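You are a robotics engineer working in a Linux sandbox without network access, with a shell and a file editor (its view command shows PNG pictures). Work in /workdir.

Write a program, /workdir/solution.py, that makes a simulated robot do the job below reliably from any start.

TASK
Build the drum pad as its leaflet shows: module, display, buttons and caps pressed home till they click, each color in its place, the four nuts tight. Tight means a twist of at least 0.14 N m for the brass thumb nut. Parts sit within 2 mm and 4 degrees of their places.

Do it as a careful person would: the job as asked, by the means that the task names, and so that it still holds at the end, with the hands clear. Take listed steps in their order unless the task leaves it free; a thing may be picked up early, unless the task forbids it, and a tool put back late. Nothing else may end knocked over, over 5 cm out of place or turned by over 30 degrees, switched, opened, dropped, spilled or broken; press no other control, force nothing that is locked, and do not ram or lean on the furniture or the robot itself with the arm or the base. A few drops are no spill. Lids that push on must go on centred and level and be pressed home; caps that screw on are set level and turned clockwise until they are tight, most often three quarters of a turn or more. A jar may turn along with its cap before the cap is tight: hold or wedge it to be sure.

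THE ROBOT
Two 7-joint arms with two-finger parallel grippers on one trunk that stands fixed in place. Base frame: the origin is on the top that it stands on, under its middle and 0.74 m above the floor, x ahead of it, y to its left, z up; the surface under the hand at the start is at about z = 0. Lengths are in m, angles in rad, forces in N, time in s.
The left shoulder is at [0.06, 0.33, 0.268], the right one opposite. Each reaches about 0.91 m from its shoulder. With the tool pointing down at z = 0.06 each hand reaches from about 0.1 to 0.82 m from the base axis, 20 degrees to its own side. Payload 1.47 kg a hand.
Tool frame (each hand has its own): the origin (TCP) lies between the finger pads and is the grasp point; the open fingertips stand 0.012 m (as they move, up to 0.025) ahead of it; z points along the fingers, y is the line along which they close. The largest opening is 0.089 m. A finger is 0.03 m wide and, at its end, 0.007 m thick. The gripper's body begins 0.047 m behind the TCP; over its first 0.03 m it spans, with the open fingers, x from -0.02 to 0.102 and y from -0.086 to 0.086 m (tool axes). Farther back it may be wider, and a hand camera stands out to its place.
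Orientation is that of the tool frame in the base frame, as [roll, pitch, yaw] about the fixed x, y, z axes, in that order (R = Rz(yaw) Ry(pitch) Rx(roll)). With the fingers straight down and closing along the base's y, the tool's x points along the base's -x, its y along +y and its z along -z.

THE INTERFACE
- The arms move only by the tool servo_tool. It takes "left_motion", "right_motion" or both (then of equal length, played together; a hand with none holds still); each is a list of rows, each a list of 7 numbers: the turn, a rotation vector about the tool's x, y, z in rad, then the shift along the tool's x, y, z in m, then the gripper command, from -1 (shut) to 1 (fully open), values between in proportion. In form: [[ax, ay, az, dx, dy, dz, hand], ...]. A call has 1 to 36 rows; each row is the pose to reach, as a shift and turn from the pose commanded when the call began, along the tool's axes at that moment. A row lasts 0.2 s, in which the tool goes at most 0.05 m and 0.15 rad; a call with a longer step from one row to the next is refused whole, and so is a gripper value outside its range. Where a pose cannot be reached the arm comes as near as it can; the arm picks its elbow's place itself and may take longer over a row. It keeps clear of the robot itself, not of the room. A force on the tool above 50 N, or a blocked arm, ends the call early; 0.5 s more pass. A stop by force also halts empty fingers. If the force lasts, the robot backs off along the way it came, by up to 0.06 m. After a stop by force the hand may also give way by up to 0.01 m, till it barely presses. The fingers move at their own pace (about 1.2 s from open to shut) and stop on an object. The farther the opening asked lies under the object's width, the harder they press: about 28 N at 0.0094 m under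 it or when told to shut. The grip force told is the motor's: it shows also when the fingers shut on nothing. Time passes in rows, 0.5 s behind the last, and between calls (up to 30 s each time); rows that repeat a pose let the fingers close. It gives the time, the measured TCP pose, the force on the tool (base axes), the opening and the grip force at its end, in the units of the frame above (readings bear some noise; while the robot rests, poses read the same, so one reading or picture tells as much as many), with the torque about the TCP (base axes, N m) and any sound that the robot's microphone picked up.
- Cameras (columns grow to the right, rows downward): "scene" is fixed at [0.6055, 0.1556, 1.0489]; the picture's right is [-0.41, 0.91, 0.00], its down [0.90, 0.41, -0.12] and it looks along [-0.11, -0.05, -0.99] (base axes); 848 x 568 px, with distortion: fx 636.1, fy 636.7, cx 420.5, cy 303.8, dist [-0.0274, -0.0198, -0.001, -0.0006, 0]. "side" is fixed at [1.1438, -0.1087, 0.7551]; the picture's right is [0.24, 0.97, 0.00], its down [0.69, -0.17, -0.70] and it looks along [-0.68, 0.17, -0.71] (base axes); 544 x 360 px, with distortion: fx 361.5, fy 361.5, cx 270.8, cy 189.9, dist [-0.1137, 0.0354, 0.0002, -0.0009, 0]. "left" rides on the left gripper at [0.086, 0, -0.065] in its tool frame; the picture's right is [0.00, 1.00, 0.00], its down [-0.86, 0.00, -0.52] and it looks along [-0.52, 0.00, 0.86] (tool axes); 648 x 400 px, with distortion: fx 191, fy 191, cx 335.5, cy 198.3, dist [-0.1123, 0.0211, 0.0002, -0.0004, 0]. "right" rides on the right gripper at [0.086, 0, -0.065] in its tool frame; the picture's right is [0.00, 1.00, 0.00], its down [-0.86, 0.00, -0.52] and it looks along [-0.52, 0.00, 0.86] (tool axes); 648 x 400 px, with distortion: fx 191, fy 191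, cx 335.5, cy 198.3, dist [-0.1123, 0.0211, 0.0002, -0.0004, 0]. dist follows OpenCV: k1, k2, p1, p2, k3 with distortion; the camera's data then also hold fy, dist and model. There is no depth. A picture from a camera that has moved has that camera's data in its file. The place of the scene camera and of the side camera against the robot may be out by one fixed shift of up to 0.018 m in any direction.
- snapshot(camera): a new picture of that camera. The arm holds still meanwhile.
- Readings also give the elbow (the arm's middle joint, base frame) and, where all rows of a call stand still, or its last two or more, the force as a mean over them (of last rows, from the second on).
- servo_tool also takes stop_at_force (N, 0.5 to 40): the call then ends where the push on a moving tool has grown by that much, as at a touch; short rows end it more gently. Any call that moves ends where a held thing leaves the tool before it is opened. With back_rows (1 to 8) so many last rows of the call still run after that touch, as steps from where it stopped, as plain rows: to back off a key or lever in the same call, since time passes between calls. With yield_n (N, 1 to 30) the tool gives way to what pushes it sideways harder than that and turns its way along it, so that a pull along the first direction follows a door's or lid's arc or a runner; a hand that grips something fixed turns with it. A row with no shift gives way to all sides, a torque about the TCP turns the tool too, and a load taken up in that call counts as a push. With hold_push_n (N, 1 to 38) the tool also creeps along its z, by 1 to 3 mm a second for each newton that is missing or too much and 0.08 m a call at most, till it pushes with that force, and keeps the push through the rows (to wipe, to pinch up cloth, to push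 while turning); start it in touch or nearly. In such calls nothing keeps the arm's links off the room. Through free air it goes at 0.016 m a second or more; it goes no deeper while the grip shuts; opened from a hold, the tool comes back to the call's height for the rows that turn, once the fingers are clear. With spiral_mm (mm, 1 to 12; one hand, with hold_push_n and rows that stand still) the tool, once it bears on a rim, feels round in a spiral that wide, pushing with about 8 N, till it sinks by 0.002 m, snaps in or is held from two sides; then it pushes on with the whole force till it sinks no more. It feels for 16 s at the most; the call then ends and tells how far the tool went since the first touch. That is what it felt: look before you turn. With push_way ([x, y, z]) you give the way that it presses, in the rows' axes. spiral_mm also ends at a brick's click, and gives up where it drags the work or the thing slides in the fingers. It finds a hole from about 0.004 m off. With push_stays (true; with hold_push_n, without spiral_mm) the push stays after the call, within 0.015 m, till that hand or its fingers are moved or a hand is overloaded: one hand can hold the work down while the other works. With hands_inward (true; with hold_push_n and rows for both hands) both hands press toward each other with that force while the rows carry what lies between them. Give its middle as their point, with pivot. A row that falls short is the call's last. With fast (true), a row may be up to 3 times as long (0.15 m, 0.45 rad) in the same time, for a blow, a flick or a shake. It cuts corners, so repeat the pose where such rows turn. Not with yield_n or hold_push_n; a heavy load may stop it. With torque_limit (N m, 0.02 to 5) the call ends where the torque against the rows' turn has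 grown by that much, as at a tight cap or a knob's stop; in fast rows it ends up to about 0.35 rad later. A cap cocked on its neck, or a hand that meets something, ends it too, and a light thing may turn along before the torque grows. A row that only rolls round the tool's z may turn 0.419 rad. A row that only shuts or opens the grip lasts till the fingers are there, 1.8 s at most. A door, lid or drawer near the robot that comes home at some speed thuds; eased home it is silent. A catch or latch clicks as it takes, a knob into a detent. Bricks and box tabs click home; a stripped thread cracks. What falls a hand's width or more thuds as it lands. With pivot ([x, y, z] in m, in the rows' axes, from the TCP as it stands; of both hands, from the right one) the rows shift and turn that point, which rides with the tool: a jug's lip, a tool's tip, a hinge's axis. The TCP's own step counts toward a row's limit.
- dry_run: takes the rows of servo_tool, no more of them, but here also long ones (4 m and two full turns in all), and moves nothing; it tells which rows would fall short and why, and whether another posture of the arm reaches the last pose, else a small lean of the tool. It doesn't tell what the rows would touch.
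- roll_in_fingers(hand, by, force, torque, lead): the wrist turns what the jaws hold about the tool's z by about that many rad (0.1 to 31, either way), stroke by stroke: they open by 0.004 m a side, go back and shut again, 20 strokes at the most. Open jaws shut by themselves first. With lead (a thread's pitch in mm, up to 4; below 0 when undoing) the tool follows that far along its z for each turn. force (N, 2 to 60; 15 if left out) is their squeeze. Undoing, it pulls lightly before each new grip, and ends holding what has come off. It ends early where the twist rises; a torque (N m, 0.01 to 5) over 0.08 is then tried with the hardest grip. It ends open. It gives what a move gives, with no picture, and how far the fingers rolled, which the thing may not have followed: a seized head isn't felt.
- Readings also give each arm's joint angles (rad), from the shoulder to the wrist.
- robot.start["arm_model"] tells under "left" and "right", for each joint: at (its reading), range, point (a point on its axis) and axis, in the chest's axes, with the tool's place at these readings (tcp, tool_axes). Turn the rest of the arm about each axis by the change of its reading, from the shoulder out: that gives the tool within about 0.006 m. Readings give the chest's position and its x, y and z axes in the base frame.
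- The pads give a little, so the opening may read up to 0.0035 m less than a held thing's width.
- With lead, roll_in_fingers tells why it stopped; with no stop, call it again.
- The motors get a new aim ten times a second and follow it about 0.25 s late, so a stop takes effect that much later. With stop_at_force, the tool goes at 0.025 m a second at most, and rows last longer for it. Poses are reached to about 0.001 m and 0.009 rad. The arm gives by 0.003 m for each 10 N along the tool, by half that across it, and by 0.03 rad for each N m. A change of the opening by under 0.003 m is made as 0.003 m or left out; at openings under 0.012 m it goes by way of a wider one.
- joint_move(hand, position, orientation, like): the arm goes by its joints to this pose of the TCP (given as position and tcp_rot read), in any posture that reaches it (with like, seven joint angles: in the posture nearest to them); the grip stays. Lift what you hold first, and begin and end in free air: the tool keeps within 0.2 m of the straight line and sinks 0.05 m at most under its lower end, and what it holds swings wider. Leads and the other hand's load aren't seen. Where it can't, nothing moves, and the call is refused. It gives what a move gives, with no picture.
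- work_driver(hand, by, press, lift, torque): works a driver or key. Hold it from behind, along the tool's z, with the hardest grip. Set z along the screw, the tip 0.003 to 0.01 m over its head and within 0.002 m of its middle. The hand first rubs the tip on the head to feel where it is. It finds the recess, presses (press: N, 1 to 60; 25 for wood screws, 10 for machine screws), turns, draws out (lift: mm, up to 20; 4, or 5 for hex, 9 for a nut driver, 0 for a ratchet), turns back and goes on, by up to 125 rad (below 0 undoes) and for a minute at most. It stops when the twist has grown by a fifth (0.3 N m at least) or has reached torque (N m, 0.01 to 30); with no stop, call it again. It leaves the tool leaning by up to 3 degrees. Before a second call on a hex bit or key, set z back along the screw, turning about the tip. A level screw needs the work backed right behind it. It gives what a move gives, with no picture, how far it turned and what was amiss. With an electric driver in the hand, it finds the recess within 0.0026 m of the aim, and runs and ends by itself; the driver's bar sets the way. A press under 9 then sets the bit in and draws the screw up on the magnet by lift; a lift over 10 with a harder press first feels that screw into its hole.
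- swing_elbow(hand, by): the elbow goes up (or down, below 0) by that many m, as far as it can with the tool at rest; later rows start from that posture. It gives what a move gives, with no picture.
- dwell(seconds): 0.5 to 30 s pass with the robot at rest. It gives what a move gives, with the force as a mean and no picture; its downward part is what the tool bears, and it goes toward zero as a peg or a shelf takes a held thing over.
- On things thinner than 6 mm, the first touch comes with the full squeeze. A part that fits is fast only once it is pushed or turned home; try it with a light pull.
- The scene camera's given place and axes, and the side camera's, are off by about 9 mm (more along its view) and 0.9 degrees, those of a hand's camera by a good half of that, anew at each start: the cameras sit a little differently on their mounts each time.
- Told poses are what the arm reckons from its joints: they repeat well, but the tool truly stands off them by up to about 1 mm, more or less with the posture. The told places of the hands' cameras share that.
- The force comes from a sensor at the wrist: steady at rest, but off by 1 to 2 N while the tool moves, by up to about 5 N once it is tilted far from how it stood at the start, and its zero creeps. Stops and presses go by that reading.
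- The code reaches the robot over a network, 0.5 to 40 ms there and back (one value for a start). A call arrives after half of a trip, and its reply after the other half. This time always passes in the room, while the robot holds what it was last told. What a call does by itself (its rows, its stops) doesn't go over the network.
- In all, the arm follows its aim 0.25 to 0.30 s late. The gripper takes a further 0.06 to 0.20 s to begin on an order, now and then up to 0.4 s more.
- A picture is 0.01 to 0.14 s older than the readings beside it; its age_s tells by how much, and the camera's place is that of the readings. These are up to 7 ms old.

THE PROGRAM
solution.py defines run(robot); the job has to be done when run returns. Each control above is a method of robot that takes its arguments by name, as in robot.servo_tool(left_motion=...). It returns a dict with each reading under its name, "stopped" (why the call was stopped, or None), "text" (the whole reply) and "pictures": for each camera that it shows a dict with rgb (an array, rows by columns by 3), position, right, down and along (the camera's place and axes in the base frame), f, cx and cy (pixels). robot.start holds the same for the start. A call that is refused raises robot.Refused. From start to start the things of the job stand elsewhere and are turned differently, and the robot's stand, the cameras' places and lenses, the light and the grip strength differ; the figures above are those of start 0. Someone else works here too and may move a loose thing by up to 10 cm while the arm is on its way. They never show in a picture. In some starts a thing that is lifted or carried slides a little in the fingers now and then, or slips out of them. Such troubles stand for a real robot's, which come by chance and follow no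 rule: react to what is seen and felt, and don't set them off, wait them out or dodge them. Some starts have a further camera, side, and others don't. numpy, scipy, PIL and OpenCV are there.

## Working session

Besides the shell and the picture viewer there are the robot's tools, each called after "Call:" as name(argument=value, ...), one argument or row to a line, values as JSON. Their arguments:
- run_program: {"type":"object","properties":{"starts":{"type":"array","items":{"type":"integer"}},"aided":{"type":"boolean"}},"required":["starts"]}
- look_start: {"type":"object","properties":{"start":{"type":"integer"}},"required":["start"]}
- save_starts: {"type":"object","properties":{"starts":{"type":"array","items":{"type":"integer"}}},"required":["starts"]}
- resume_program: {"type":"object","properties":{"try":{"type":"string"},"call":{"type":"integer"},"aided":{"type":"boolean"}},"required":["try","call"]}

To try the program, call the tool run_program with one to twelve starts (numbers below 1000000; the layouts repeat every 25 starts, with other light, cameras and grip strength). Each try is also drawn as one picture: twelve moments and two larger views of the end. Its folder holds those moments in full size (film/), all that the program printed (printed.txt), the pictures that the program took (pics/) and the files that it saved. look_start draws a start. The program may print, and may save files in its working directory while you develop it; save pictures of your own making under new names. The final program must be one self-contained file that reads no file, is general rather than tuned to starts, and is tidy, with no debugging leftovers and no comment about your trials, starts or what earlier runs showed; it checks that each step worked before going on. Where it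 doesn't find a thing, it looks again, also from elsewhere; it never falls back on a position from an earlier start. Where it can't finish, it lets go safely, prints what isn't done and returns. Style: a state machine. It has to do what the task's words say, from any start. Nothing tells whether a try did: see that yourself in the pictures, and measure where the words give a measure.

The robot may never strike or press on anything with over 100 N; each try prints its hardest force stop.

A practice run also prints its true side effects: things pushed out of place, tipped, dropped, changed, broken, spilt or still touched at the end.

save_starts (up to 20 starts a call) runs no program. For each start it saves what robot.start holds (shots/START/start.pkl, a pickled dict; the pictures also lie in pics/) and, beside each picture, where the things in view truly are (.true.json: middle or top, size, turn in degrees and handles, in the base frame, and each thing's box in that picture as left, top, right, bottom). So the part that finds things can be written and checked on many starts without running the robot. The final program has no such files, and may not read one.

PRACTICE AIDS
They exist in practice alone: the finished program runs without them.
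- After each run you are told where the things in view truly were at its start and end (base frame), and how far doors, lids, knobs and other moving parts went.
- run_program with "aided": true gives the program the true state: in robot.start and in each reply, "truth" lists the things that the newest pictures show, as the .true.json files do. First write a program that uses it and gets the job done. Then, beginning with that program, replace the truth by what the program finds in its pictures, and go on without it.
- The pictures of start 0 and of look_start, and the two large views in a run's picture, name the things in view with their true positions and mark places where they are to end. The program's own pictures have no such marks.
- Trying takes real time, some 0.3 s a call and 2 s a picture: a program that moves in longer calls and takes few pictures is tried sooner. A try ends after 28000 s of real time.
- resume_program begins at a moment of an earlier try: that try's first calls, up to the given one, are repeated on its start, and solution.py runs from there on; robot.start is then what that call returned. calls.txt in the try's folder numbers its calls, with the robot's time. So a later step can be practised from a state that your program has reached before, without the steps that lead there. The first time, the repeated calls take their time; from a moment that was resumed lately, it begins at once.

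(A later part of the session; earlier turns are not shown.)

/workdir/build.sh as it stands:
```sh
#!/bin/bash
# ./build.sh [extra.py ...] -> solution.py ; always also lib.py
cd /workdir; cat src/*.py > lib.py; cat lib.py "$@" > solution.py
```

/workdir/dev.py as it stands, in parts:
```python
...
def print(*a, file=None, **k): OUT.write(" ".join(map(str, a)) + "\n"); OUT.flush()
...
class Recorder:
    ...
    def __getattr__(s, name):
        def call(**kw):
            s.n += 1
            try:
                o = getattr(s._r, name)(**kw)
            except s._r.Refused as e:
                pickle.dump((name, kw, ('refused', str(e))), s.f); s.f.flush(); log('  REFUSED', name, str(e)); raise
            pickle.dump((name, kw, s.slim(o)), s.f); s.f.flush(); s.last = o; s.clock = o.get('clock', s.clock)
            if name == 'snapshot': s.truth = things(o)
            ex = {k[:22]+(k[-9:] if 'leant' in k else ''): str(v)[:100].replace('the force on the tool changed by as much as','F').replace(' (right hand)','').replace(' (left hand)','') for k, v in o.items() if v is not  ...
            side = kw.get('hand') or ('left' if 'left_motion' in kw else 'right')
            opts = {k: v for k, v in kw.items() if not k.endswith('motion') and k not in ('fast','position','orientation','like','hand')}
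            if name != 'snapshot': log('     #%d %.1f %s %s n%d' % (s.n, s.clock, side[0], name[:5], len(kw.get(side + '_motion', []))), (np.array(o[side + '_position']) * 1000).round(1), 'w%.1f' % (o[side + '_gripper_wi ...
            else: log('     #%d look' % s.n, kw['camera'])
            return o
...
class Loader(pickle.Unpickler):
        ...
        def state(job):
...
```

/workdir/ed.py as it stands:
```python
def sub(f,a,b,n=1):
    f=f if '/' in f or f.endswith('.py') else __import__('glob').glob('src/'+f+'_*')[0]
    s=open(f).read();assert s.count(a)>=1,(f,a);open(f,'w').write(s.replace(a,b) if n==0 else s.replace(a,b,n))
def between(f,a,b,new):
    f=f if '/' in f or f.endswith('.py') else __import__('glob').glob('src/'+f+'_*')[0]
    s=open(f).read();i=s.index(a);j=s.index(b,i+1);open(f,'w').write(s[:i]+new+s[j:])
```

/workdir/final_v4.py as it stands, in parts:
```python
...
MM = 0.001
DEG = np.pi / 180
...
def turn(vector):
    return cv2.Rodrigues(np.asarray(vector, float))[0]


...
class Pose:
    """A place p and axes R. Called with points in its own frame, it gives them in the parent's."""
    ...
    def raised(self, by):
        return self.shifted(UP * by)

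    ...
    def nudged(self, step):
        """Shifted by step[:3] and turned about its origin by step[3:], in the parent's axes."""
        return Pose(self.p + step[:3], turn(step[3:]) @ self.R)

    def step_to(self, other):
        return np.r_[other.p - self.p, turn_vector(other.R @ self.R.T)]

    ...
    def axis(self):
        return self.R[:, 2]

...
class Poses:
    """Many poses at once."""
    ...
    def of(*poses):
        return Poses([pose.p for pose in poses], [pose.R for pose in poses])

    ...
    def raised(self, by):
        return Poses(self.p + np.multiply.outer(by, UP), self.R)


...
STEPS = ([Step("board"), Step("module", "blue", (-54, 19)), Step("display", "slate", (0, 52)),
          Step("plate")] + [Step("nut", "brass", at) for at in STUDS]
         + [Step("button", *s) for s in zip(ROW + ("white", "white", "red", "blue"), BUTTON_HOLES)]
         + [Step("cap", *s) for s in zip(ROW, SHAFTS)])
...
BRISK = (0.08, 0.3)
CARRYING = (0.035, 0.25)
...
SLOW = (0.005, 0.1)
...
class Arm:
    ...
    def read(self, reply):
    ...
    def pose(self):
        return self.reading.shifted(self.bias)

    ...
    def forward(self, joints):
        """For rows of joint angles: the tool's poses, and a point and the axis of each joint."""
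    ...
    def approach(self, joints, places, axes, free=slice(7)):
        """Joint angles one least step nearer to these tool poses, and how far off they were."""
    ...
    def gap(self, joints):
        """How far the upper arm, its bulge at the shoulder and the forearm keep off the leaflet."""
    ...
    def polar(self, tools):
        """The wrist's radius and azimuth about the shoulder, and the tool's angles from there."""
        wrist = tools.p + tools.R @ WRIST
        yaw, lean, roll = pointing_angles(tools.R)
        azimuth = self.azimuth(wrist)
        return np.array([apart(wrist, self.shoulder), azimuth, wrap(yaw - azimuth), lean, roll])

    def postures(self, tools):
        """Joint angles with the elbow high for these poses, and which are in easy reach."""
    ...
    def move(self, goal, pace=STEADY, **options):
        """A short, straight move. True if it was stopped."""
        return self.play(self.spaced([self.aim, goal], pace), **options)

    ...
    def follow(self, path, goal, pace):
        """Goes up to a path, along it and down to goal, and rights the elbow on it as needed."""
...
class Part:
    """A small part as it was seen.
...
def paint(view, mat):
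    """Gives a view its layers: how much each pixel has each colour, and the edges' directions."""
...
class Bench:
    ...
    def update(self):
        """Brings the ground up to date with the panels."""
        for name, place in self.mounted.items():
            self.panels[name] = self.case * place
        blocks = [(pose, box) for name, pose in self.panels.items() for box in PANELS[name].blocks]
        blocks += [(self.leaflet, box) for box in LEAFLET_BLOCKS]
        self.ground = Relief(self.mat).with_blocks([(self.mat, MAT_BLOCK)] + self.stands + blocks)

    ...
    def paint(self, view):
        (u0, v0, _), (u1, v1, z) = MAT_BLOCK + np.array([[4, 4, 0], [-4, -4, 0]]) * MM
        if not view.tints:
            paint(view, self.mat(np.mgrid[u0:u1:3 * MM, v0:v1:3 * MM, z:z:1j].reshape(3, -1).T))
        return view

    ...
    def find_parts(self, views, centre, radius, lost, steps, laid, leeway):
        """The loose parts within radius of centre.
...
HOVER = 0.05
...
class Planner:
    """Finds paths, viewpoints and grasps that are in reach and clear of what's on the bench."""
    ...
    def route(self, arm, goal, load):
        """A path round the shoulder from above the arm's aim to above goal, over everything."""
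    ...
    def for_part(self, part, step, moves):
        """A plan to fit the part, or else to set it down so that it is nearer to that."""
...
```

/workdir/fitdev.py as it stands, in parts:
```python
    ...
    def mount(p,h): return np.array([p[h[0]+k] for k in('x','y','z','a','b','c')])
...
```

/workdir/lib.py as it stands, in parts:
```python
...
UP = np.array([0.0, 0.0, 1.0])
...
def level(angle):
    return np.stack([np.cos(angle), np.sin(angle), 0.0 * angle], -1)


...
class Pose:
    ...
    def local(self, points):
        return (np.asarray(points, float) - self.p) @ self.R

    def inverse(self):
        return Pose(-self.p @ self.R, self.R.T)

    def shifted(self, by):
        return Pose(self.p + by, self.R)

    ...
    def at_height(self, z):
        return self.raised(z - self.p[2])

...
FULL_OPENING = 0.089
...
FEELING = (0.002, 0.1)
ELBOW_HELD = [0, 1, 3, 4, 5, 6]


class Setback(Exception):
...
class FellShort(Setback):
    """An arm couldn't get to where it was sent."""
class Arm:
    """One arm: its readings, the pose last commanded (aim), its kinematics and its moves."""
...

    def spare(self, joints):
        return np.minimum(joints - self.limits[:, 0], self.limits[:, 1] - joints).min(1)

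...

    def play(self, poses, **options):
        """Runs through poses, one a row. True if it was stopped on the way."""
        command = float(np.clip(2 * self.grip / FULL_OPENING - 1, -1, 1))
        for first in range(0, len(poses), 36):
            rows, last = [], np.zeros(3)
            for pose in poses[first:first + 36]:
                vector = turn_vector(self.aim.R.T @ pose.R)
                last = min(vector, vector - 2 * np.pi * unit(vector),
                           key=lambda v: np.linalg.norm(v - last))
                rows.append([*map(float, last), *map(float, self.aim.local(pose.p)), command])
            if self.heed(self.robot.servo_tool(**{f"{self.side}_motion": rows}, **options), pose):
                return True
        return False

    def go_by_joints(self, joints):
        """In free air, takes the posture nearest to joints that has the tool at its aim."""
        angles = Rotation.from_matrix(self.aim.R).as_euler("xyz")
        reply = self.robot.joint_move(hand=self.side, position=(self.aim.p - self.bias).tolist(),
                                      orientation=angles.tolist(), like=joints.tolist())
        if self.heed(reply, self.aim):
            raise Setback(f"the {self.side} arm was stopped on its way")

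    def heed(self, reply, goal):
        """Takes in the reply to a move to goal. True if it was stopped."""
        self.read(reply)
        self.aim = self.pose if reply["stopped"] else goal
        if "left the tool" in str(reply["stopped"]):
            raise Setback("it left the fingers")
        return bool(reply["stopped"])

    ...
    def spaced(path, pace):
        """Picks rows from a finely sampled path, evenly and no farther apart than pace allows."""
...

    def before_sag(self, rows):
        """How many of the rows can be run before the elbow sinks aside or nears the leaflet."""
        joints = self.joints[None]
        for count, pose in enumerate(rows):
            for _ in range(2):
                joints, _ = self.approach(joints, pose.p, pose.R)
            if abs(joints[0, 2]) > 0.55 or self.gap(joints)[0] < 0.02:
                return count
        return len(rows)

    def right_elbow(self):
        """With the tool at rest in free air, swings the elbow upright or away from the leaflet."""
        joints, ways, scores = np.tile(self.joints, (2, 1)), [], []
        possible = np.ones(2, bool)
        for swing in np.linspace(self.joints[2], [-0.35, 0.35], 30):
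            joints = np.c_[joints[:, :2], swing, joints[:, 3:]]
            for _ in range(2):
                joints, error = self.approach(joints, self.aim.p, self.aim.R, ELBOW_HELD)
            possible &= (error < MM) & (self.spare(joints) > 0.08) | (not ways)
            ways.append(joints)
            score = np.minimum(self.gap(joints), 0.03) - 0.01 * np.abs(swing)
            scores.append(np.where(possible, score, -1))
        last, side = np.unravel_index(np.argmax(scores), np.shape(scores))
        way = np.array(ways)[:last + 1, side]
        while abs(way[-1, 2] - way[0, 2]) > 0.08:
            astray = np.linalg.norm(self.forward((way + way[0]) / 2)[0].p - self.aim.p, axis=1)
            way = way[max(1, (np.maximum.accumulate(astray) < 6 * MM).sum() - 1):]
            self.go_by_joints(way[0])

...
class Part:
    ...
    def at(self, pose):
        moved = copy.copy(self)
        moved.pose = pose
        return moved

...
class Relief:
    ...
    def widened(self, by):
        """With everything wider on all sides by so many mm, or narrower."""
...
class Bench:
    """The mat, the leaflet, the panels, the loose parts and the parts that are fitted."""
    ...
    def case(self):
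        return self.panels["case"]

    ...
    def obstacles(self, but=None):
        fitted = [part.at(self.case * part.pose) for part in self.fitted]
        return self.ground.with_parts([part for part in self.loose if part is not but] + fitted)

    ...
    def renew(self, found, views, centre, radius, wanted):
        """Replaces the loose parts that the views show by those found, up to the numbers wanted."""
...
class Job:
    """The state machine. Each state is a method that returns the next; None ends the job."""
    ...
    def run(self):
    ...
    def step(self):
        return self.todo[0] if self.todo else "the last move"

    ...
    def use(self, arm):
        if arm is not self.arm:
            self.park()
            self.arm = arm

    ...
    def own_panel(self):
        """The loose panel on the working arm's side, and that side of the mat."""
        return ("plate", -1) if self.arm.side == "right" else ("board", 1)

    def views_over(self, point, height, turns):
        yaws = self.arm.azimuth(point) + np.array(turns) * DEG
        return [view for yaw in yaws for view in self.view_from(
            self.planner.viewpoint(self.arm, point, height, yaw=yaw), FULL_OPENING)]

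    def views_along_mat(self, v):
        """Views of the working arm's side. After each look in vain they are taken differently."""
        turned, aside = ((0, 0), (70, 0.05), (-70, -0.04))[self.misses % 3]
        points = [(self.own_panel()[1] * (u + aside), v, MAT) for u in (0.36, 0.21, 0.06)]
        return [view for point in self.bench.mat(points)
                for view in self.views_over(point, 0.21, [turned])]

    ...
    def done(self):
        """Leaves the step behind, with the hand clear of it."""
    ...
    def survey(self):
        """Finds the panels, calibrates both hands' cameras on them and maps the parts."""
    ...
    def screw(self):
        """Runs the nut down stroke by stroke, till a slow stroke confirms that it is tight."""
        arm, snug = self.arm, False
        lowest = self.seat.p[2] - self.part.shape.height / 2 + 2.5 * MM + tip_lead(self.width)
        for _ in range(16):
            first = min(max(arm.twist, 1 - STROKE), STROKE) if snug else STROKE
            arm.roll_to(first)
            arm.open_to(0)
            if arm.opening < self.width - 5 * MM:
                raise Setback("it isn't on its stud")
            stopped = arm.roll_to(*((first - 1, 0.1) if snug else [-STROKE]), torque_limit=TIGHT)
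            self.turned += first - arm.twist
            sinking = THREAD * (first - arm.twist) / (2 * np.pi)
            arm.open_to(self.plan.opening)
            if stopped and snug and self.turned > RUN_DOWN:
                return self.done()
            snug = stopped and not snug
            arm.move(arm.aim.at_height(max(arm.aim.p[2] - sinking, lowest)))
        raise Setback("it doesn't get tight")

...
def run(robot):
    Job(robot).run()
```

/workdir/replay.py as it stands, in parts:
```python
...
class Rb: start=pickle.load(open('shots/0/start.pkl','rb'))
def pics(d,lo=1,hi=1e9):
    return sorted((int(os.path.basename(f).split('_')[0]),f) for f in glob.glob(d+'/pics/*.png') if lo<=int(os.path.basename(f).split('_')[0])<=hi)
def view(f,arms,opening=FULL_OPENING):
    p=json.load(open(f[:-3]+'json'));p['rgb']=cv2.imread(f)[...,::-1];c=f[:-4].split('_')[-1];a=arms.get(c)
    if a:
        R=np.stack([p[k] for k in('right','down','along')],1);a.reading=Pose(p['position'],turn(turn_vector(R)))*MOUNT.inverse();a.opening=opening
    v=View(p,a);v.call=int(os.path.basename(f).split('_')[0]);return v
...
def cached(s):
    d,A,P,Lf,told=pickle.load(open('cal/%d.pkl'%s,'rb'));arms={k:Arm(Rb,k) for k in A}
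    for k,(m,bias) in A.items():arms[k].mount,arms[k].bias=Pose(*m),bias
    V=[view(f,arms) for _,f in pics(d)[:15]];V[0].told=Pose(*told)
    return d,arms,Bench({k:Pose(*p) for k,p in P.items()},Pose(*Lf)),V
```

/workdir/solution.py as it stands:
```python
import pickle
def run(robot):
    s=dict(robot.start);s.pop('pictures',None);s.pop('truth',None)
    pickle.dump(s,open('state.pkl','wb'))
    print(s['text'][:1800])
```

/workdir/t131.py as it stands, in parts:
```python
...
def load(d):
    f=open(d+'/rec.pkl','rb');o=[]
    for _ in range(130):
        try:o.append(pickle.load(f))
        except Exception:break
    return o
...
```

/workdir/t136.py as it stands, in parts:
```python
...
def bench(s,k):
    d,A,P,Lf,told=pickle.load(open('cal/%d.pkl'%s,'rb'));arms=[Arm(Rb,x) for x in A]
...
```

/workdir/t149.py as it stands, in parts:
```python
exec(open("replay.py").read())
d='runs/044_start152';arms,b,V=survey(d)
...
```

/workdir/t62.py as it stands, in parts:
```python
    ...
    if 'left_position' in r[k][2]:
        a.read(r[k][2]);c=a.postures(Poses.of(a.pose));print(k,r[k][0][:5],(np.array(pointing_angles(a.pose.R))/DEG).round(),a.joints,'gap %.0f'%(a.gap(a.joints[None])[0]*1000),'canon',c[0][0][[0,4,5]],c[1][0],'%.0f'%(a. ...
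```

```bash
cd /workdir; grep -h REFUSED runs/039*/out.txt runs/034*/out.txt | sed 's/[0-9.]\+/N/g' | cut -c1-260 | sort | uniq -c | sort -rn | head; echo; grep -h "arm le" runs/039*/out.txt runs/034*/out.txt runs/041*/out.txt runs/030*/out.txt| cut -c1-200 | head -30; python3 - <<'E'
import pickle
s=pickle.load(open('/workdir/runs/045_start152/state.pkl','rb'))
for k,v in s.items():
    if k not in('text','arm_model') and not k.startswith(('left','right_')):print(repr(k),':',v)
print(s.get('arm_model',{}).get('right',{}).get('range'))
E
cat t58.py
```

```text
'stopped' : stopped in row 1 (right hand): the arm was blocked (upper arm on something outside); the commanded pose is now the measured one
'clock' : 1698.1
"right joints allow a turn about the tool's z of" : [2.443, -5.236]
'the right upper arm leant on something, up to 71 N' : 
'chest position' : [0.0, 0.0, 0.2679]
'chest axes' : [[1.0, 0.0, 0.0002], [0.0, 1.0, -0.0001], [-0.0002, 0.0001, 1.0]]
'hardest press of base, trunk or arm so far' : 124 N
'stops so far' : 2
'stopped in row 1 (right hand)' : the arm was blocked (upper arm on something outside); the commanded pose is now the measured one
[[-3.05433, 3.05433], [-2.02458, 2.05949], [-3.05433, 3.05433], [-0.05236, 3.15905], [-3.05433, 3.05433], [-1.65806, 3.10669], [-3.05433, 3.05433]]
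# kinematic replay of recorded travels through the present follow()
from jb import *
import time
class Mock:
    class Refused(Exception):pass
    def __init__(s,a):s.a=a;s.q=a.joints[None].copy();s.P=a.forward(s.q)[0][0];s.gap=[];s.n=0;s.t=0;s.jm=0;s.stray=0
    def reply(s):
        P=s.a.forward(s.q)[0][0];k=s.a.side
        return {k+'_position':P.p,k+'_tcp_rot':Rotation.from_matrix(P.R).as_euler('xyz'),k+'_joint angles':s.q[0],k+'_gripper_width':0.03,k+'_ft_force':[0]*3,k+'_ft_torque':[0]*3,'stopped':None}
    def servo_tool(s,**kw):
        p0=s.P;rows=kw[s.a.side+'_motion'];s.n+=1;s.t+=0.5+0.2*len(rows)
        for row in rows:
            s.P=p0*Pose(row[3:6],turn(np.array(row[:3])))
            for _ in range(3):s.q,_=s.a.approach(s.q,s.P.p,s.P.R)
            s.q=np.clip(s.q,*s.a.limits.T)
            s.gap.append(s.a.gap(s.q)[0])
        return s.reply()
    def joint_move(s,like,**kw):
        like=np.array([like]);s.jm+=1;s.t+=0.8+np.abs(like-s.q).max()/0.9
        s.stray=max(s.stray,np.linalg.norm(s.a.forward((like+s.q)/2)[0].p-s.P.p));s.q=like;return s.reply()
for st in map(int,sys.argv[2:]):
    d=rd(int(sys.argv[1]),st);r=calls(d);j=job([s for s in states(d) if s[0]>10 and 'survey' not in s[1]][0][1]);P=Planner(j.bench,j.arms);t0=time.time()
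    for a in j.arms:
        a.bias*=0;a.read(r[0][2]);m=a.robot=Mock(a);a.read(m.reply());a.aim=a.pose;a.missed=[];old=0;low=[];last=0;fs=0
        ks=[k for k,c in enumerate(r) if k and not isinstance(c[2],tuple) and (a.side+'_motion' in c[1] or c[1].get('hand')==a.side)]
        trav=lambda k:r[k][1].get('fast') or r[k][0]!='servo_tool'
        for i,k in enumerate(ks):
            o=r[k][2];i0=k-1
            while 'clock' not in r[i0][2]:i0-=1
            goal=Pose(np.array(o[a.side+'_position']),Rotation.from_euler('xyz',o[a.side+'_tcp_rot']).as_matrix());m.gap=[]
            if trav(k):
                old+=0.5+0.2*len(r[k][1].get(a.side+'_motion',[0]*4))
                if i+1<len(ks) and ks[i+1]==k+1 and trav(k+1) and (r[k+1][0]!='servo_tool' or r[k][0]!='servo_tool'):continue
                try:a.follow([goal] if a.aim.near(goal,.012,.15) else P.route(a,goal,np.zeros((0,3))),goal,CARRYING if o[a.side+'_finger_force']>5 else BRISK)
                except FellShort:fs+=1;m.q=np.array([o[a.side+'_joint angles']]);m.P=a.forward(m.q)[0][0];a.read(m.reply());a.aim=a.pose;a.missed=[]
            else:
                t=m.t
                if abs(np.array(r[k][1][a.side+'_motion'])[:,2]).max()>0.3:
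                    m.q=np.array([o[a.side+'_joint angles']]);m.P=a.forward(m.q)[0][0];a.read(m.reply());a.aim=a.pose;continue
                a.play([goal]);m.t=t
            if m.gap and min(m.gap)<0.008:low.append('%d%s:%.0f(q3 %.1f)'%(k,'t' if trav(k) else '',min(m.gap)*1000,a.joints[2]))
        print(st,a.side[0],'old t %d new %d'%(old,m.t),'jm',m.jm,'short',fs,'stray %.0f'%(m.stray*1000),len(low),low[:7])
    print('  cpu %d'%(time.time()-t0))
```

View /workdir/runs/045_start152/film.png

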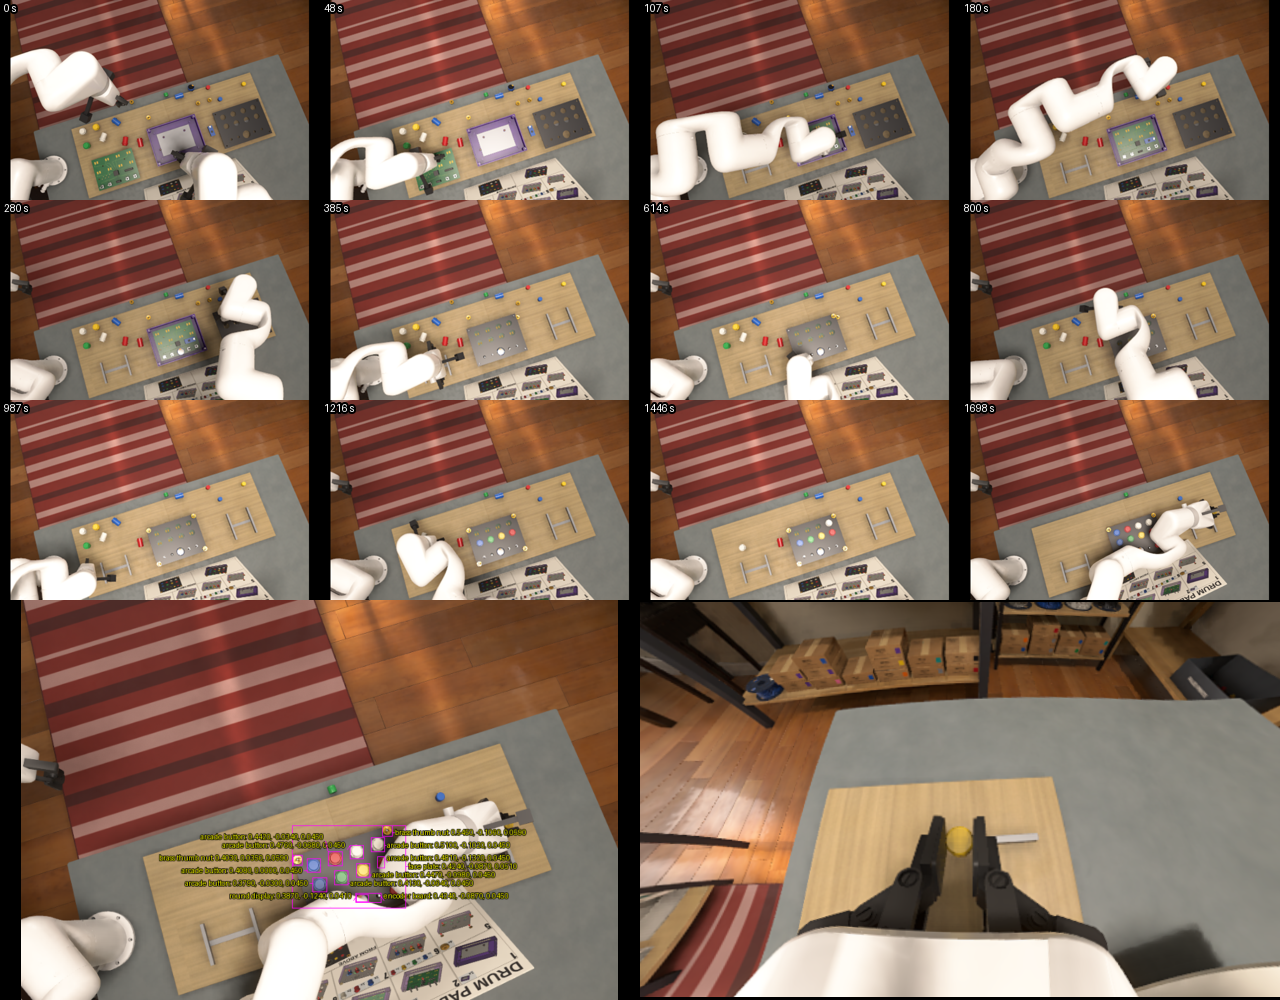

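```bash
cd /workdir && cp final_v4.py solution.py && cat > mock.py <<'E'
exec(open("replay.py").read())
class Mock:
    class Refused(Exception):pass
    def __init__(s,a,q,verbose=False):s.a=a;s.q=np.array([q],float);s.P=a.forward(s.q)[0][0];s.gap=[];s.q3=[];s.n=0;s.t=0;s.jm=0;s.stray=0;s.verbose=verbose;a.robot=s;a.bias=a.bias*0;a.read(s.reply());a.aim=a.pose
    def reply(s,what=''):
        P=s.a.forward(s.q)[0][0];k=s.a.side
        if s.verbose and what:print('   ',what,(P.p/MM).round(),s.q[0].round(2),'gap %.0f'%(s.a.gap(s.q)[0]/MM))
        return {k+'_position':P.p,k+'_tcp_rot':Rotation.from_matrix(P.R).as_euler('xyz'),k+'_joint angles':s.q[0],k+'_gripper_width':0.03,k+'_ft_force':[0]*3,k+'_ft_torque':[0]*3,'stopped':None}
    def note(s,q):s.gap.append(s.a.gap(q)[0]);s.q3.append(q[0,2])
    def servo_tool(s,**kw):
        p0=s.P;rows=kw[s.a.side+'_motion'];s.n+=1;s.t+=0.5+0.2*len(rows)
        for row in rows:
            P=p0*Pose(row[3:6],turn(np.array(row[:3])));step=s.P.step_to(P)
            for f in (.25,.5,.75,1,1):
                T=s.P.nudged(step*f);s.q,_=s.a.approach(s.q,T.p,T.R);s.q=np.clip(s.q,*s.a.limits.T)
            s.P=P;s.note(s.q)
        return s.reply('servo n%d'%len(rows))
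    def joint_move(s,like,position,orientation,**kw):
        like=np.array([like]);s.jm+=1;s.t+=0.8+np.abs(like-s.q).max()/0.9
        for f in(.25,.5,.75):s.note(s.q+f*(like-s.q))
        s.stray=max(s.stray,np.linalg.norm(s.a.forward((like+s.q)/2)[0].p-s.P.p));s.q=like;s.P=Pose(position,Rotation.from_euler('xyz',orientation).as_matrix());return s.reply('joint')
E
cat > t150.py <<'E'
exec(open("mock.py").read())
d,arms,b,V=cached(152);a=arms['right']
b.mounted={'board':STEPS[0].place,'plate':STEPS[3].place};b.update();b.fitted=[Part(s.kind,s.colour,s.place) for s in STEPS[4:17]]
W=[b.paint(view(f,arms,.026)) for _,f in pics(d,1130)]
F=b.find_parts(W,np.array([.81,-.26,.02]),.1,('yellow',),[STEPS[17]],None,0);cap=F[0];b.loose=[cap]
print(cap.kind,cap.pose.p.round(3),cap.pose.tilt/DEG,cap.pose.axis.round(2))
P=Planner(b,list(arms.values()));plan=P.for_part(cap,STEPS[17],0)
for n,T in(('pick',plan.pick),('put',plan.put)):print(n,plan.arm.side,round(plan.cost,1),(T.p/MM).round(),(a.polar(Poses.of(T))[:,0]*[1,57.3,57.3,57.3,57.3]).round(2),a.postures(Poses.of(T))[0][0].round(2))
v=[view(f,arms) and a.reading for _,f in pics(d,1116)]
m=Mock(a,a.postures(Poses.of(v[0]))[0][0],True)
for g in v[1:]+[plan.pick.raised(HOVER)]:
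    print('to',(g.p/MM).round());a.follow(P.route(a,g,np.zeros((0,3))),g,BRISK)
a.move(plan.pick,SLOW);g=plan.put.raised(HOVER);print('carry');R=P.route(a,g,np.zeros((0,3)))
print(a.postures(Poses.of(*R))[0][::3].round(2));a.follow(R,g,CARRYING)
q=np.array([[1.449,1.349,-1.314,2.087,0.937,0.363,0.696]]);T=a.forward(q)[0];print('real',(T.p/MM).round(),(a.polar(T)[:,0]*[1,57.3,57.3,57.3,57.3]).round(2),'gap',a.gap(q)/MM,'canonical',a.postures(T))
E
OMP_NUM_THREADS=1 python3 t150.py
```

```text
cap [ 0.79  -0.251  0.018] 0.004494517648106735 [-0.  0.  1.]
pick right 38.7 [ 776. -246.   39.] [  0.54  16.29 -35.96  55.    -0.  ] [ 0.16  0.84  0.    1.57 -1.93  0.44  2.28]
put right 38.7 [ 573. -342.   39.] [  0.45  22.14 -84.86  55.     0.  ] [ 0.28  0.51  0.    2.15 -1.41  0.95  2.55]
to [ 689. -207.   68.]
    servo n9 [ 648. -172.  106.] [ 0.71  0.44 -0.44  2.06 -0.13  0.27  0.62] gap 50
    joint [ 648. -172.  106.] [ 0.33  0.41 -0.06  2.03 -0.55  0.32  0.92] gap 33
    servo n4 [ 689. -207.   68.] [ 0.54  0.6  -0.36  1.91 -0.78  0.25  1.43] gap 30
to [ 775. -248.   89.]
    servo n7 [ 712. -239.  104.] [ 0.5   0.56 -0.43  1.94 -0.76  0.07  1.18] gap 31
    servo n1 [ 775. -248.  102.] [ 0.85  1.03 -1.02  1.77 -0.71 -0.32  1.55] gap -1
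    joint [ 775. -248.  102.] [ 0.8   0.95 -0.81  1.85 -0.11 -0.3   0.87] gap 6
    joint [ 775. -248.  102.] [ 0.72  0.9  -0.58  1.81  0.49 -0.31  0.21] gap 9
    joint [ 775. -248.  102.] [ 0.65  0.88 -0.44  1.75  0.79 -0.33 -0.15] gap 8
    servo n1 [ 775. -248.  102.] [ 0.65  0.88 -0.44  1.75  0.79 -0.33 -0.15] gap 8
    servo n2 [ 775. -248.   89.] [ 0.63  0.91 -0.41  1.75  0.78 -0.36 -0.14] gap 5
to [ 776. -246.   89.]
    servo n2 [ 775. -248.  102.] [ 0.65  0.88 -0.44  1.75  0.79 -0.33 -0.15] gap 8
    servo n1 [ 776. -246.  102.] [ 0.95  1.09 -0.82  1.69  1.05 -0.1  -0.02] gap -6
    servo n1 [ 776. -246.  102.] [ 0.95  1.09 -0.82  1.69  1.05 -0.1  -0.02] gap -6
    servo n2 [ 776. -246.   89.] [ 0.92  1.1  -0.79  1.67  1.05 -0.12 -0.03] gap -9
    servo n11 [ 776. -246.   39.] [ 0.84  1.18 -0.68  1.61  1.05 -0.21 -0.02] gap -21
carry
[[ 0.16  0.71  0.    1.63 -1.78  0.41  2.11]
 [ 0.17  0.65  0.    1.72 -1.75  0.49  2.15]
 [ 0.18  0.6   0.    1.8  -1.7   0.57  2.19]
 [ 0.2   0.55  0.    1.87 -1.65  0.65  2.22]
 [ 0.22  0.51  0.    1.95 -1.59  0.72  2.26]
 [ 0.23  0.46  0.    2.01 -1.53  0.79  2.29]
 [ 0.25  0.42  0.    2.08 -1.46  0.86  2.33]
 [ 0.27  0.38  0.    2.14 -1.4   0.92  2.36]
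 [ 0.29  0.34  0.    2.19 -1.32  0.98  2.4 ]]
    servo n3 [ 776. -246.  102.] [ 0.95  1.09 -0.82  1.69  1.05 -0.1  -0.02] gap -6
    servo n1 [ 749. -265.  102.] [ 1.1   1.18 -1.01  1.78  1.09  0.01  0.15] gap -9
    servo n1 [ 722. -282.  102.] [ 1.23  1.27 -1.13  1.88  1.09  0.12  0.31] gap -7
    servo n1 [ 693. -297.  102.] [ 1.33  1.34 -1.22  1.97  1.07  0.22  0.46] gap -11
    servo n1 [ 664. -310.  102.] [ 1.41  1.4  -1.28  2.04  1.04  0.32  0.59] gap -18
    servo n1 [ 634. -322.  102.] [ 1.49  1.45 -1.32  2.12  1.01  0.42  0.71] gap -25
    servo n1 [ 604. -333.  102.] [ 1.56  1.49 -1.36  2.18  0.97  0.52  0.81] gap -26
    servo n1 [ 573. -342.  102.] [ 1.62  1.52 -1.38  2.24  0.94  0.61  0.91] gap -20
    servo n1 [ 573. -342.  102.] [ 1.62  1.52 -1.38  2.24  0.94  0.61  0.91] gap -20
    servo n2 [ 573. -342.   89.] [ 1.62  1.53 -1.35  2.23  0.95  0.6   0.92] gap -21
real [[ 652. -310.  117.]] [  0.49  20.41 -70.53  54.     1.97] gap [-9.54357766] canonical (array([[ 0.24211935,  0.41658573,  0.        ,  2.03379912, -1.46194453,  0.79802816,  2.26694921]]), array([ True]))
```

```bash
cd /workdir
cat > mk151.py <<'E'
exec(open("replay.py").read())
for s in map(int,sys.argv[1:]):
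    if os.path.exists('cal/parts%d.pkl'%s):continue
    if not os.path.exists('cal/%d.pkl'%s):
        d=sorted(glob.glob('runs/04[234]_start%d'%s))[0];arms,b,V=survey(d)
        pickle.dump((d,{k:((a.mount.p,a.mount.R),a.bias) for k,a in arms.items()},{k:(p.p,p.R) for k,p in b.panels.items()},(b.leaflet.p,b.leaflet.R),(V[0].told.p,V[0].told.R)),open('cal/%d.pkl'%s,'wb'))
    d,arms,b,V=cached(s);V=[b.paint(v) for v in V];F=b.find_parts(V,b.case.p,.62,(),[],None,0);b.renew(F,V,b.case.p,.62,[(t.kind,t.colour) for t in STEPS])
    pickle.dump([(p.kind,p.colour,p.pose.p,p.pose.R) for p in b.loose],open('cal/parts%d.pkl'%s,'wb'));print(s,len(b.loose),flush=True)
E
cat > kin.py <<'E'
# whole job on a kinematic mock: kin.py LIB START[:SEED] ...
import sys,os,time,types
LIB=sys.argv[1];src=open("mock.py").read().replace('exec(open("replay.py").read())',open("replay.py").read().replace("lib.py",LIB));exec(src)
VERB=os.environ.get('V')
class Both:
    Refused=Mock.Refused;start=Rb.start
    def __init__(s):s.m={}
    def servo_tool(s,**kw):
        side='left' if 'left_motion' in kw else 'right';m=s.m[side];j=s.job
        stop='torque_limit' in kw and j.turned>33
        o=m.reply() if stop else m.servo_tool(**kw)
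        w=(kw[side+'_motion'][-1][6]+1)/2*FULL_OPENING;o[side+'_gripper_width']=m.w=max(w,j.plan.width) if w<1e-3 and j.plan else w
        o['stopped']='torque' if stop else None;s.check(m);return o
    def joint_move(s,hand,**kw):
        m=s.m[hand];o=m.joint_move(**kw);o[hand+'_gripper_width']=m.w;s.check(m);return o
    def check(s,m):
        if m.gap:s.log.append((min(m.gap),m.q[0,2],m.q[0,5],m.a.side,str(s.job.step),sys._getframe(3).f_code.co_name))
        m.gap=[]
Arm.look=lambda a:types.SimpleNamespace(camera=a.pose*a.mount,hide=lambda p:None)
Bench.paint=lambda b,v:v;Bench.locate=lambda b,v,name='case',*a,**k:b.panels[name]
find_held_panel=lambda n,v,p:(p,1);in_fingers=lambda p,v:p.pose
def press(a,f,floor):a.move(a.aim.at_height(floor+2*MM),SLOW);a.clicked=True
Arm.press=press
def lower_in(j):
    j.arm.move((j.seat*j.held.inverse()).raised(5*MM*(j.step.kind=='nut')),SLOW);j.arm.clicked=True;return True
Job.lower_in=lower_in
def find(j,*a,**k):
    p=j.part
    if p not in j.bench.loose:j.bench.loose.append(p)
    p.lead=.2*(hash(str(j.step))%3>0);return p
Job.find=find
def search(j):j.todo.pop(0);j.skipped+=1;return j.choose
Job.search=search
def survey_(j):
    j.planner=Planner(j.bench,j.arms);j.scene_camera=1
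    for arm in j.arms:
        j.use(arm);name,side=j.own_panel();j.views_over(j.bench.panels[name].p,.2,[70*side,-70*side]);j.views_along_mat(-.17);j.views_over(j.bench.case((.05*side,0,0)),.2,[60,-60])
    return j.choose
Job.survey=survey_
for arg in sys.argv[2:]:
    s,seed=(list(map(int,arg.split(':')))+[0])[:2];t0=time.time();rng=np.random.default_rng(seed*1000+s)
    d,A,P,Lf,told=pickle.load(open('cal/%d.pkl'%s,'rb'));b=Bench({k:Pose(*p) for k,p in P.items()},Pose(*Lf))
    b.loose=[Part(k,c,Pose(p,R)) for k,c,p,R in pickle.load(open('cal/parts%d.pkl'%s,'rb'))]
    for p in b.loose if seed else ():
        for _ in range(20):
            q=p.pose.shifted(level(rng.uniform(0,6.3))*rng.uniform(0,.1));q=Pose(q.p,turn(UP*rng.uniform(0,6.3))@q.R);pts=p.at(q).skin
            if np.ptp(np.r_[b.obstacles(p).widened(12)(pts),b.ground(p.pose.p)])<MM and b.mat.local(q.p)[1]>-.22:p.pose=q;break
    r=Both();j=r.job=Job(r);j.bench=b;j.skipped=0;r.log=[];said=[];P_=print
    for a in j.arms:
        m=r.m[a.side]=Mock(a,a.postures(Poses.of(a.home))[0][0],bool(VERB));m.w=FULL_OPENING;a.robot=r
    print=(lambda *a:said.append(' '.join(map(str,a))) or VERB and P_(*a));j.run();print=P_
    L=r.log;w=min(L);low=[x for x in L if x[0]<3*MM]
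    print(arg,'gap %.0f'%(w[0]/MM),w[3][0],w[4][4:],w[5],'| n<3mm',len(low),'|q3| %.2f'%max(abs(x[1]) for x in L),'q6 %.2f'%min(x[2] for x in L),'jm',sum(m.jm for m in r.m.values()),'stray %.0f'%(max(m.stray for m in r.m.values())/MM),'t %d'%sum(m.t for m in r.m.values()),'skip',j.skipped,[x[13:].replace(' at ','')[:70] for x in said[:-1]][:3],len(said)-1,said[-1][:40],'cpu %d'%(time.time()-t0),flush=True)
E
./build.sh; cp lib.py lib_old.py; export OMP_NUM_THREADS=1; ls cal | tr '\n' ' '; (timeout 250 python3 mk151.py 152 177 150 2>&1 | tail -3 &  timeout 250 python3 mk151.py 162 159 187 2>&1 | tail -3; wait); (timeout 280 python3 kin.py lib_old.py 152 2>&1 | tail -5 & timeout 280 python3 kin.py lib_old.py 162 2>&1 | tail -5; wait)
```

```text
100.pkl 101.pkl 102.pkl 103.pkl 104.pkl 105.pkl 106.pkl 107.pkl 108.pkl 109.pkl 110.pkl 111.pkl 112.pkl 113.pkl 114.pkl 115.pkl 116.pkl 117.pkl 118.pkl 119.pkl 120.pkl 121.pkl 122.pkl 123.pkl 124.pkl 125.pkl 126.pkl 127.pkl 128.pkl 137.pkl 152.pkl 200.pkl 202.pkl 204.pkl 205.pkl 206.pkl 207.pkl 208.pkl 209.pkl 210.pkl 211.pkl 212.pkl 213.pkl 214.pkl 215.pkl 216.pkl 217.pkl 218.pkl 219.pkl 220.pkl 221.pkl 222.pkl 223.pkl 224.pkl 225.pkl 226.pkl 228.pkl 242.pkl 250.pkl 50.pkl 51.pkl 52.pkl 53.pkl 54.pkl 55.pkl 56.pkl 57.pkl 59.pkl 60.pkl 62.pkl 63.pkl 67.pkl 70.pkl 71.pkl 72.pkl 73.pkl 74.pkl 77.pkl 80.pkl 81.pkl 84.pkl 92.pkl 152 18
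177 18
150 18
162 18
159 18
187 18
162 gap 24 r board follow | n<3mm 0 |q3| 3.05 q6 -1.66 jm 9 stray 353 t 226 skip 0 ['the blue module(-54, 19): the left arm fell short.', 'the blue module(-54, 19): the left arm fell short.', 'the blue module(-54, 19): the left arm fell short.'] 13 Not done: the blue module at (-54, 19),  cpu 12
152 gap -20 r yellow cap at (-38, 52) open_to | n<3mm 10 |q3| 1.26 q6 -0.13 jm 59 stray 6 t 1122 skip 0 [] 0 All done. cpu 90
```

```bash
cd /workdir && cat > t152.py <<'E'
import pickle,glob,re
for d in sorted(glob.glob('runs/0[34]*_start*')):
    try:f=open(d+'/rec.pkl','rb')
    except FileNotFoundError:continue
    if int(d[5:8]) not in(30,34,39,41):continue
    h=None;n=0
    while True:
        try:o=pickle.load(f)[2]
        except Exception:break
        if isinstance(o,dict):h=o.get('hardest press of base, trunk or arm so far',h);n+=any('leant' in k for k in o)
    print(d[5:],h,n,end=' | ')
E
timeout 200 python3 t152.py
```

```text
030_start127 None 0 | 030_start200 None 0 | 030_start202 None 0 | 030_start204 None 0 | 030_start206 None 0 | 030_start214 None 0 | 030_start215 None 0 | 030_start217 None 0 | 030_start218 None 0 | 030_start221 None 0 | 034_start219 None 0 | 034_start220 None 0 | 034_start222 None 0 | 034_start223 None 0 | 034_start224 None 0 | 034_start225 None 0 | 034_start226 None 0 | 034_start228 None 0 | 034_start242 None 0 | 034_start250 None 0 | 039_start205 None 0 | 039_start207 None 0 | 039_start208 None 0 | 039_start209 None 0 | 039_start210 None 0 | 039_start211 None 0 | 039_start212 None 0 | 039_start213 None 0 | 039_start216 None 0 | 039_start223 None 0 | 041_start128 None 0 | 041_start137 None 0 | 041_start50 None 0 | 041_start54 None 0 | 041_start64 None 0 | 041_start66 None 0 | 041_start71 None 0 | 041_start72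 None 0 | 
```

```bash
cd /workdir && export OMP_NUM_THREADS=1; V=1 timeout 200 python3 kin.py lib_old.py 162 2>&1 | grep -B22 -A4 -m1 Setback | cut -c1-150
```

```text
    servo n7 [182.  77. 103.] [ 1.02 -0.46  0.11  2.87  0.07  0.73  0.28] gap 288
    servo n1 [182.  77. 103.] [ 1.02 -0.46  0.11  2.87  0.07  0.73  0.28] gap 288
    servo n11 [182.  77.  53.] [ 1.02 -0.27  0.12  2.91  0.07  0.5   0.29] gap 281
    servo n1 [182.  77.  53.] [ 1.02 -0.27  0.12  2.91  0.07  0.5   0.29] gap 281
    servo n17 [409. -98.  79.] [ 0.88  0.46  0.01  1.88 -0.01  0.8   0.1 ] gap 222
    servo n6 [409. -98.  53.] [ 0.88  0.5   0.01  1.89 -0.01  0.75  0.11] gap 218
    servo n1 [409. -98.  53.] [ 0.88  0.5   0.01  1.89 -0.01  0.75  0.11] gap 218
    servo n2 [409. -98. 103.] [ 0.88  0.42  0.01  1.86 -0.01  0.86  0.1 ] gap 228
    servo n2 [409. -98. 138.] [ 0.88  0.37  0.01  1.83 -0.01  0.95  0.1 ] gap 239
    servo n5 [637. -20. 105.] [ 0.58  0.85 -0.06  1.14  0.05  1.15 -0.21] gap 332
    servo n9 [679. -41.  82.] [ 0.55  1.27 -0.23  0.47  0.36  1.43  1.4 ] gap 308
    servo n1 [678. -41.  82.] [ 0.55  1.26 -0.23  0.49  0.36  1.41  1.4 ] gap 308
    servo n11 [678. -41.  32.] [ 0.57  1.28 -0.23  0.6   0.37  1.29  1.37] gap 306
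    servo n1 [678. -41.  32.] [ 0.57  1.28 -0.23  0.6   0.37  1.29  1.37] gap 306
    servo n13 [302. 118. -33.] [ 0.67  2.06 -0.33 -0.05  0.35  2.84  1.94] gap 311
    servo n1 [300. 119. -20.] [ 0.69  2.06 -0.35 -0.05  0.34  2.9   1.94] gap 310
    servo n1 [299. 120.  -6.] [ 0.71  2.06 -0.37 -0.05  0.32  2.95  1.93] gap 310
    servo n1 [300. 121.   7.] [ 0.71  2.06 -0.4  -0.05  0.3   3.    1.92] gap 310
    servo n1 [304. 125.  21.] [ 0.71  2.06 -0.43 -0.05  0.27  3.05  1.9 ] gap 310
    servo n1 [305. 127.  22.] [ 0.7   2.06 -0.45 -0.05  0.26  3.06  1.89] gap 310
    servo n2 [308. 131.  17.] [ 0.69  2.06 -0.45 -0.05  0.28  3.04  1.92] gap 310
    servo n2 [309. 132.  17.] [ 0.68  2.06 -0.46 -0.05  0.3   3.04  1.93] gap 311
Setback with the blue module at (-54, 19): the left arm fell short.
    servo n2 [309. 132.  16.] [ 0.67  2.06 -0.46 -0.05  0.32  3.04  1.95] gap 311
    servo n4 [353. 204.  34.] [ 0.4   2.06 -0.48 -0.05  0.34  3.11  1.84] gap 329
    servo n9 [427. 109.  93.] [ 0.17  2.06  0.3  -0.05  1.28  2.75  1.53] gap 353
    servo n1 [404.  -3. 132.] [ 0.41  2.06  0.45 -0.05  1.44  2.6   1.57] gap 327
```

```bash
cd /workdir && cat > p1.py <<'E'
from ed import *
sub('d','''ELBOW_HELD = [0, 1, 3, 4, 5, 6]
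''','''ELBOW_HELD = [0, 1, 3, 4, 5, 6]
LEANING = -6 * MM
''')
sub('d','''    def spare(self, joints):''','''    def foresee(self, poses, free=slice(7)):
        """The joint angles on a way through poses, and whether they follow it all along."""
        joints, way, follows = self.joints[None], [], True
        for pose in poses:
            for _ in range(3):
                joints, error = self.approach(joints, pose.p, pose.R, free)
                joints[:, 3] = np.maximum(joints[:, 3], 0.25)
            way.append(joints[0])
            follows &= error[0] < MM
        return np.reshape(way, (-1, 7)), follows

    def spare(self, joints):''')
sub('d','''        """Runs through poses, one a row. True if it was stopped on the way."""
''','''        """Runs through poses, one a row. True if it was stopped on the way."""
        self.keep_off_leaflet(self.foresee(poses)[0])
''')
sub('d','''    def play(self, poses, **options):''','''    def keep_off_leaflet(self, way):
        """Refuses a way of joint angles on which the arm would come to lean on the leaflet."""
        gaps = self.gap(np.vstack([self.joints, way]))
        if gaps.min() < min(gaps[0] - 2 * MM, LEANING):
            self.missed.append(self.forward(way)[0][-1])
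            raise FellShort(f"the {self.side} arm would lean on the leaflet")

    def play(self, poses, **options):''')
sub('d','''        self.aim = self.pose if reply["stopped"] else goal
''','''        self.aim = self.pose if reply["stopped"] else goal
        for remark in (name for name in reply if "leant on" in name):
            print(f"Contact: {remark}.")
''')
between('d','    def before_sag(self, rows):','    def right_elbow(self):','''    def before_sag(self, rows):
        """How many of the rows can be run before the arm needs righting.

        It does when the elbow sinks aside or nears the leaflet, or the wrist nears its flip.
        """
        way, _ = self.foresee(rows)
        sagged = (np.abs(way[:, 2]) > 0.55) | (self.gap(way) < 0.02) | (way[:, 5] < 0.28)
        return int(np.r_[sagged, True].argmax())

    def stride(self, pose):
        """Goes to a pose nearby with the elbow held, by the joints. False if that can't be done."""
        tools = self.spaced([self.aim, pose], (0.01, 0.04))
        way, follows = self.foresee(tools, ELBOW_HELD)
        if not follows or self.spare(way).min() < 0.05 or way[:, 5].min() < 0.1:
            return False
        self.keep_off_leaflet(way)
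        while tools:
            middles = (Poses.of(*tools).p + self.aim.p) / 2
            astray = np.linalg.norm(self.forward((way + self.joints) / 2)[0].p - middles, axis=1)
            count = max(1, (np.maximum.accumulate(astray) < 8 * MM).sum())
            self.go_by_joints(way[count - 1], tools[count - 1])
            way, tools = way[count:], tools[count:]
        return True

''')
E
sed -n 1,30p ed.py; grep -n "go_by_joints" src/*.py; grep -n "class Poses" -A42 src/a_geometry.py
```

```text
def sub(f,a,b,n=1):
    f=f if '/' in f or f.endswith('.py') else __import__('glob').glob('src/'+f+'_*')[0]
    s=open(f).read();assert s.count(a)>=1,(f,a);open(f,'w').write(s.replace(a,b) if n==0 else s.replace(a,b,n))
def between(f,a,b,new):
    f=f if '/' in f or f.endswith('.py') else __import__('glob').glob('src/'+f+'_*')[0]
    s=open(f).read();i=s.index(a);j=s.index(b,i+1);open(f,'w').write(s[:i]+new+s[j:])
src/d_arm.py:158:    def go_by_joints(self, joints):
src/d_arm.py:230:            self.go_by_joints(way[0])
src/d_arm.py:300:            self.go_by_joints(joints)
135:class Poses:
136-    """Many poses at once."""
137-
138-    def __init__(self, p, R):
139-        self.p, self.R = np.array(p, float), np.array(R, float)
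140-
141-    @staticmethod
142-    def of(*poses):
143-        return Poses([pose.p for pose in poses], [pose.R for pose in poses])
144-
145-    def __len__(self):
146-        return len(self.p)
147-
148-    def __getitem__(self, index):
149-        return (Poses if self.p[index].ndim > 1 else Pose)(self.p[index], self.R[index])
150-
151-    def __call__(self, points):
152-        return points @ self.R.transpose(0, 2, 1) + self.p[:, None]
153-
154-    def __mul__(self, pose):
155-        return Poses(self.p + self.R @ pose.p, self.R @ pose.R)
156-
157-    def raised(self, by):
158-        return Poses(self.p + np.multiply.outer(by, UP), self.R)
159-
160-
161-def ring(u, v, z, radius, count):
162-    """Samples of a level circle given in mm: rows of a point (m) and the tangent there."""
163-    a = (np.arange(count) + 0.5) * 2 * np.pi / count
164-    points = np.c_[u + radius * np.cos(a), v + radius * np.sin(a), np.full(count, z)]
165-    return np.c_[points * MM, -np.sin(a), np.cos(a), np.zeros(count)]
166-
167-
168-def around(radius, count):
169-    """The origin, then points on a level circle about it whose radius is given in mm."""
170-    return np.r_[[np.zeros(3)], ring(0, 0, 0, radius, count)[:, :3]]
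171-
172-
173-def line(start, end, count):
174-    """Samples of a straight edge given in mm, in the form of ring()."""
175-    start, end = np.array(start, float), np.array(end, float)
176-    share = (np.arange(count)[:, None] + 1) / (count + 1)
177-    return np.c_[(start + share * (end - start)) * MM, np.tile(unit(end - start), (count, 1))]
```

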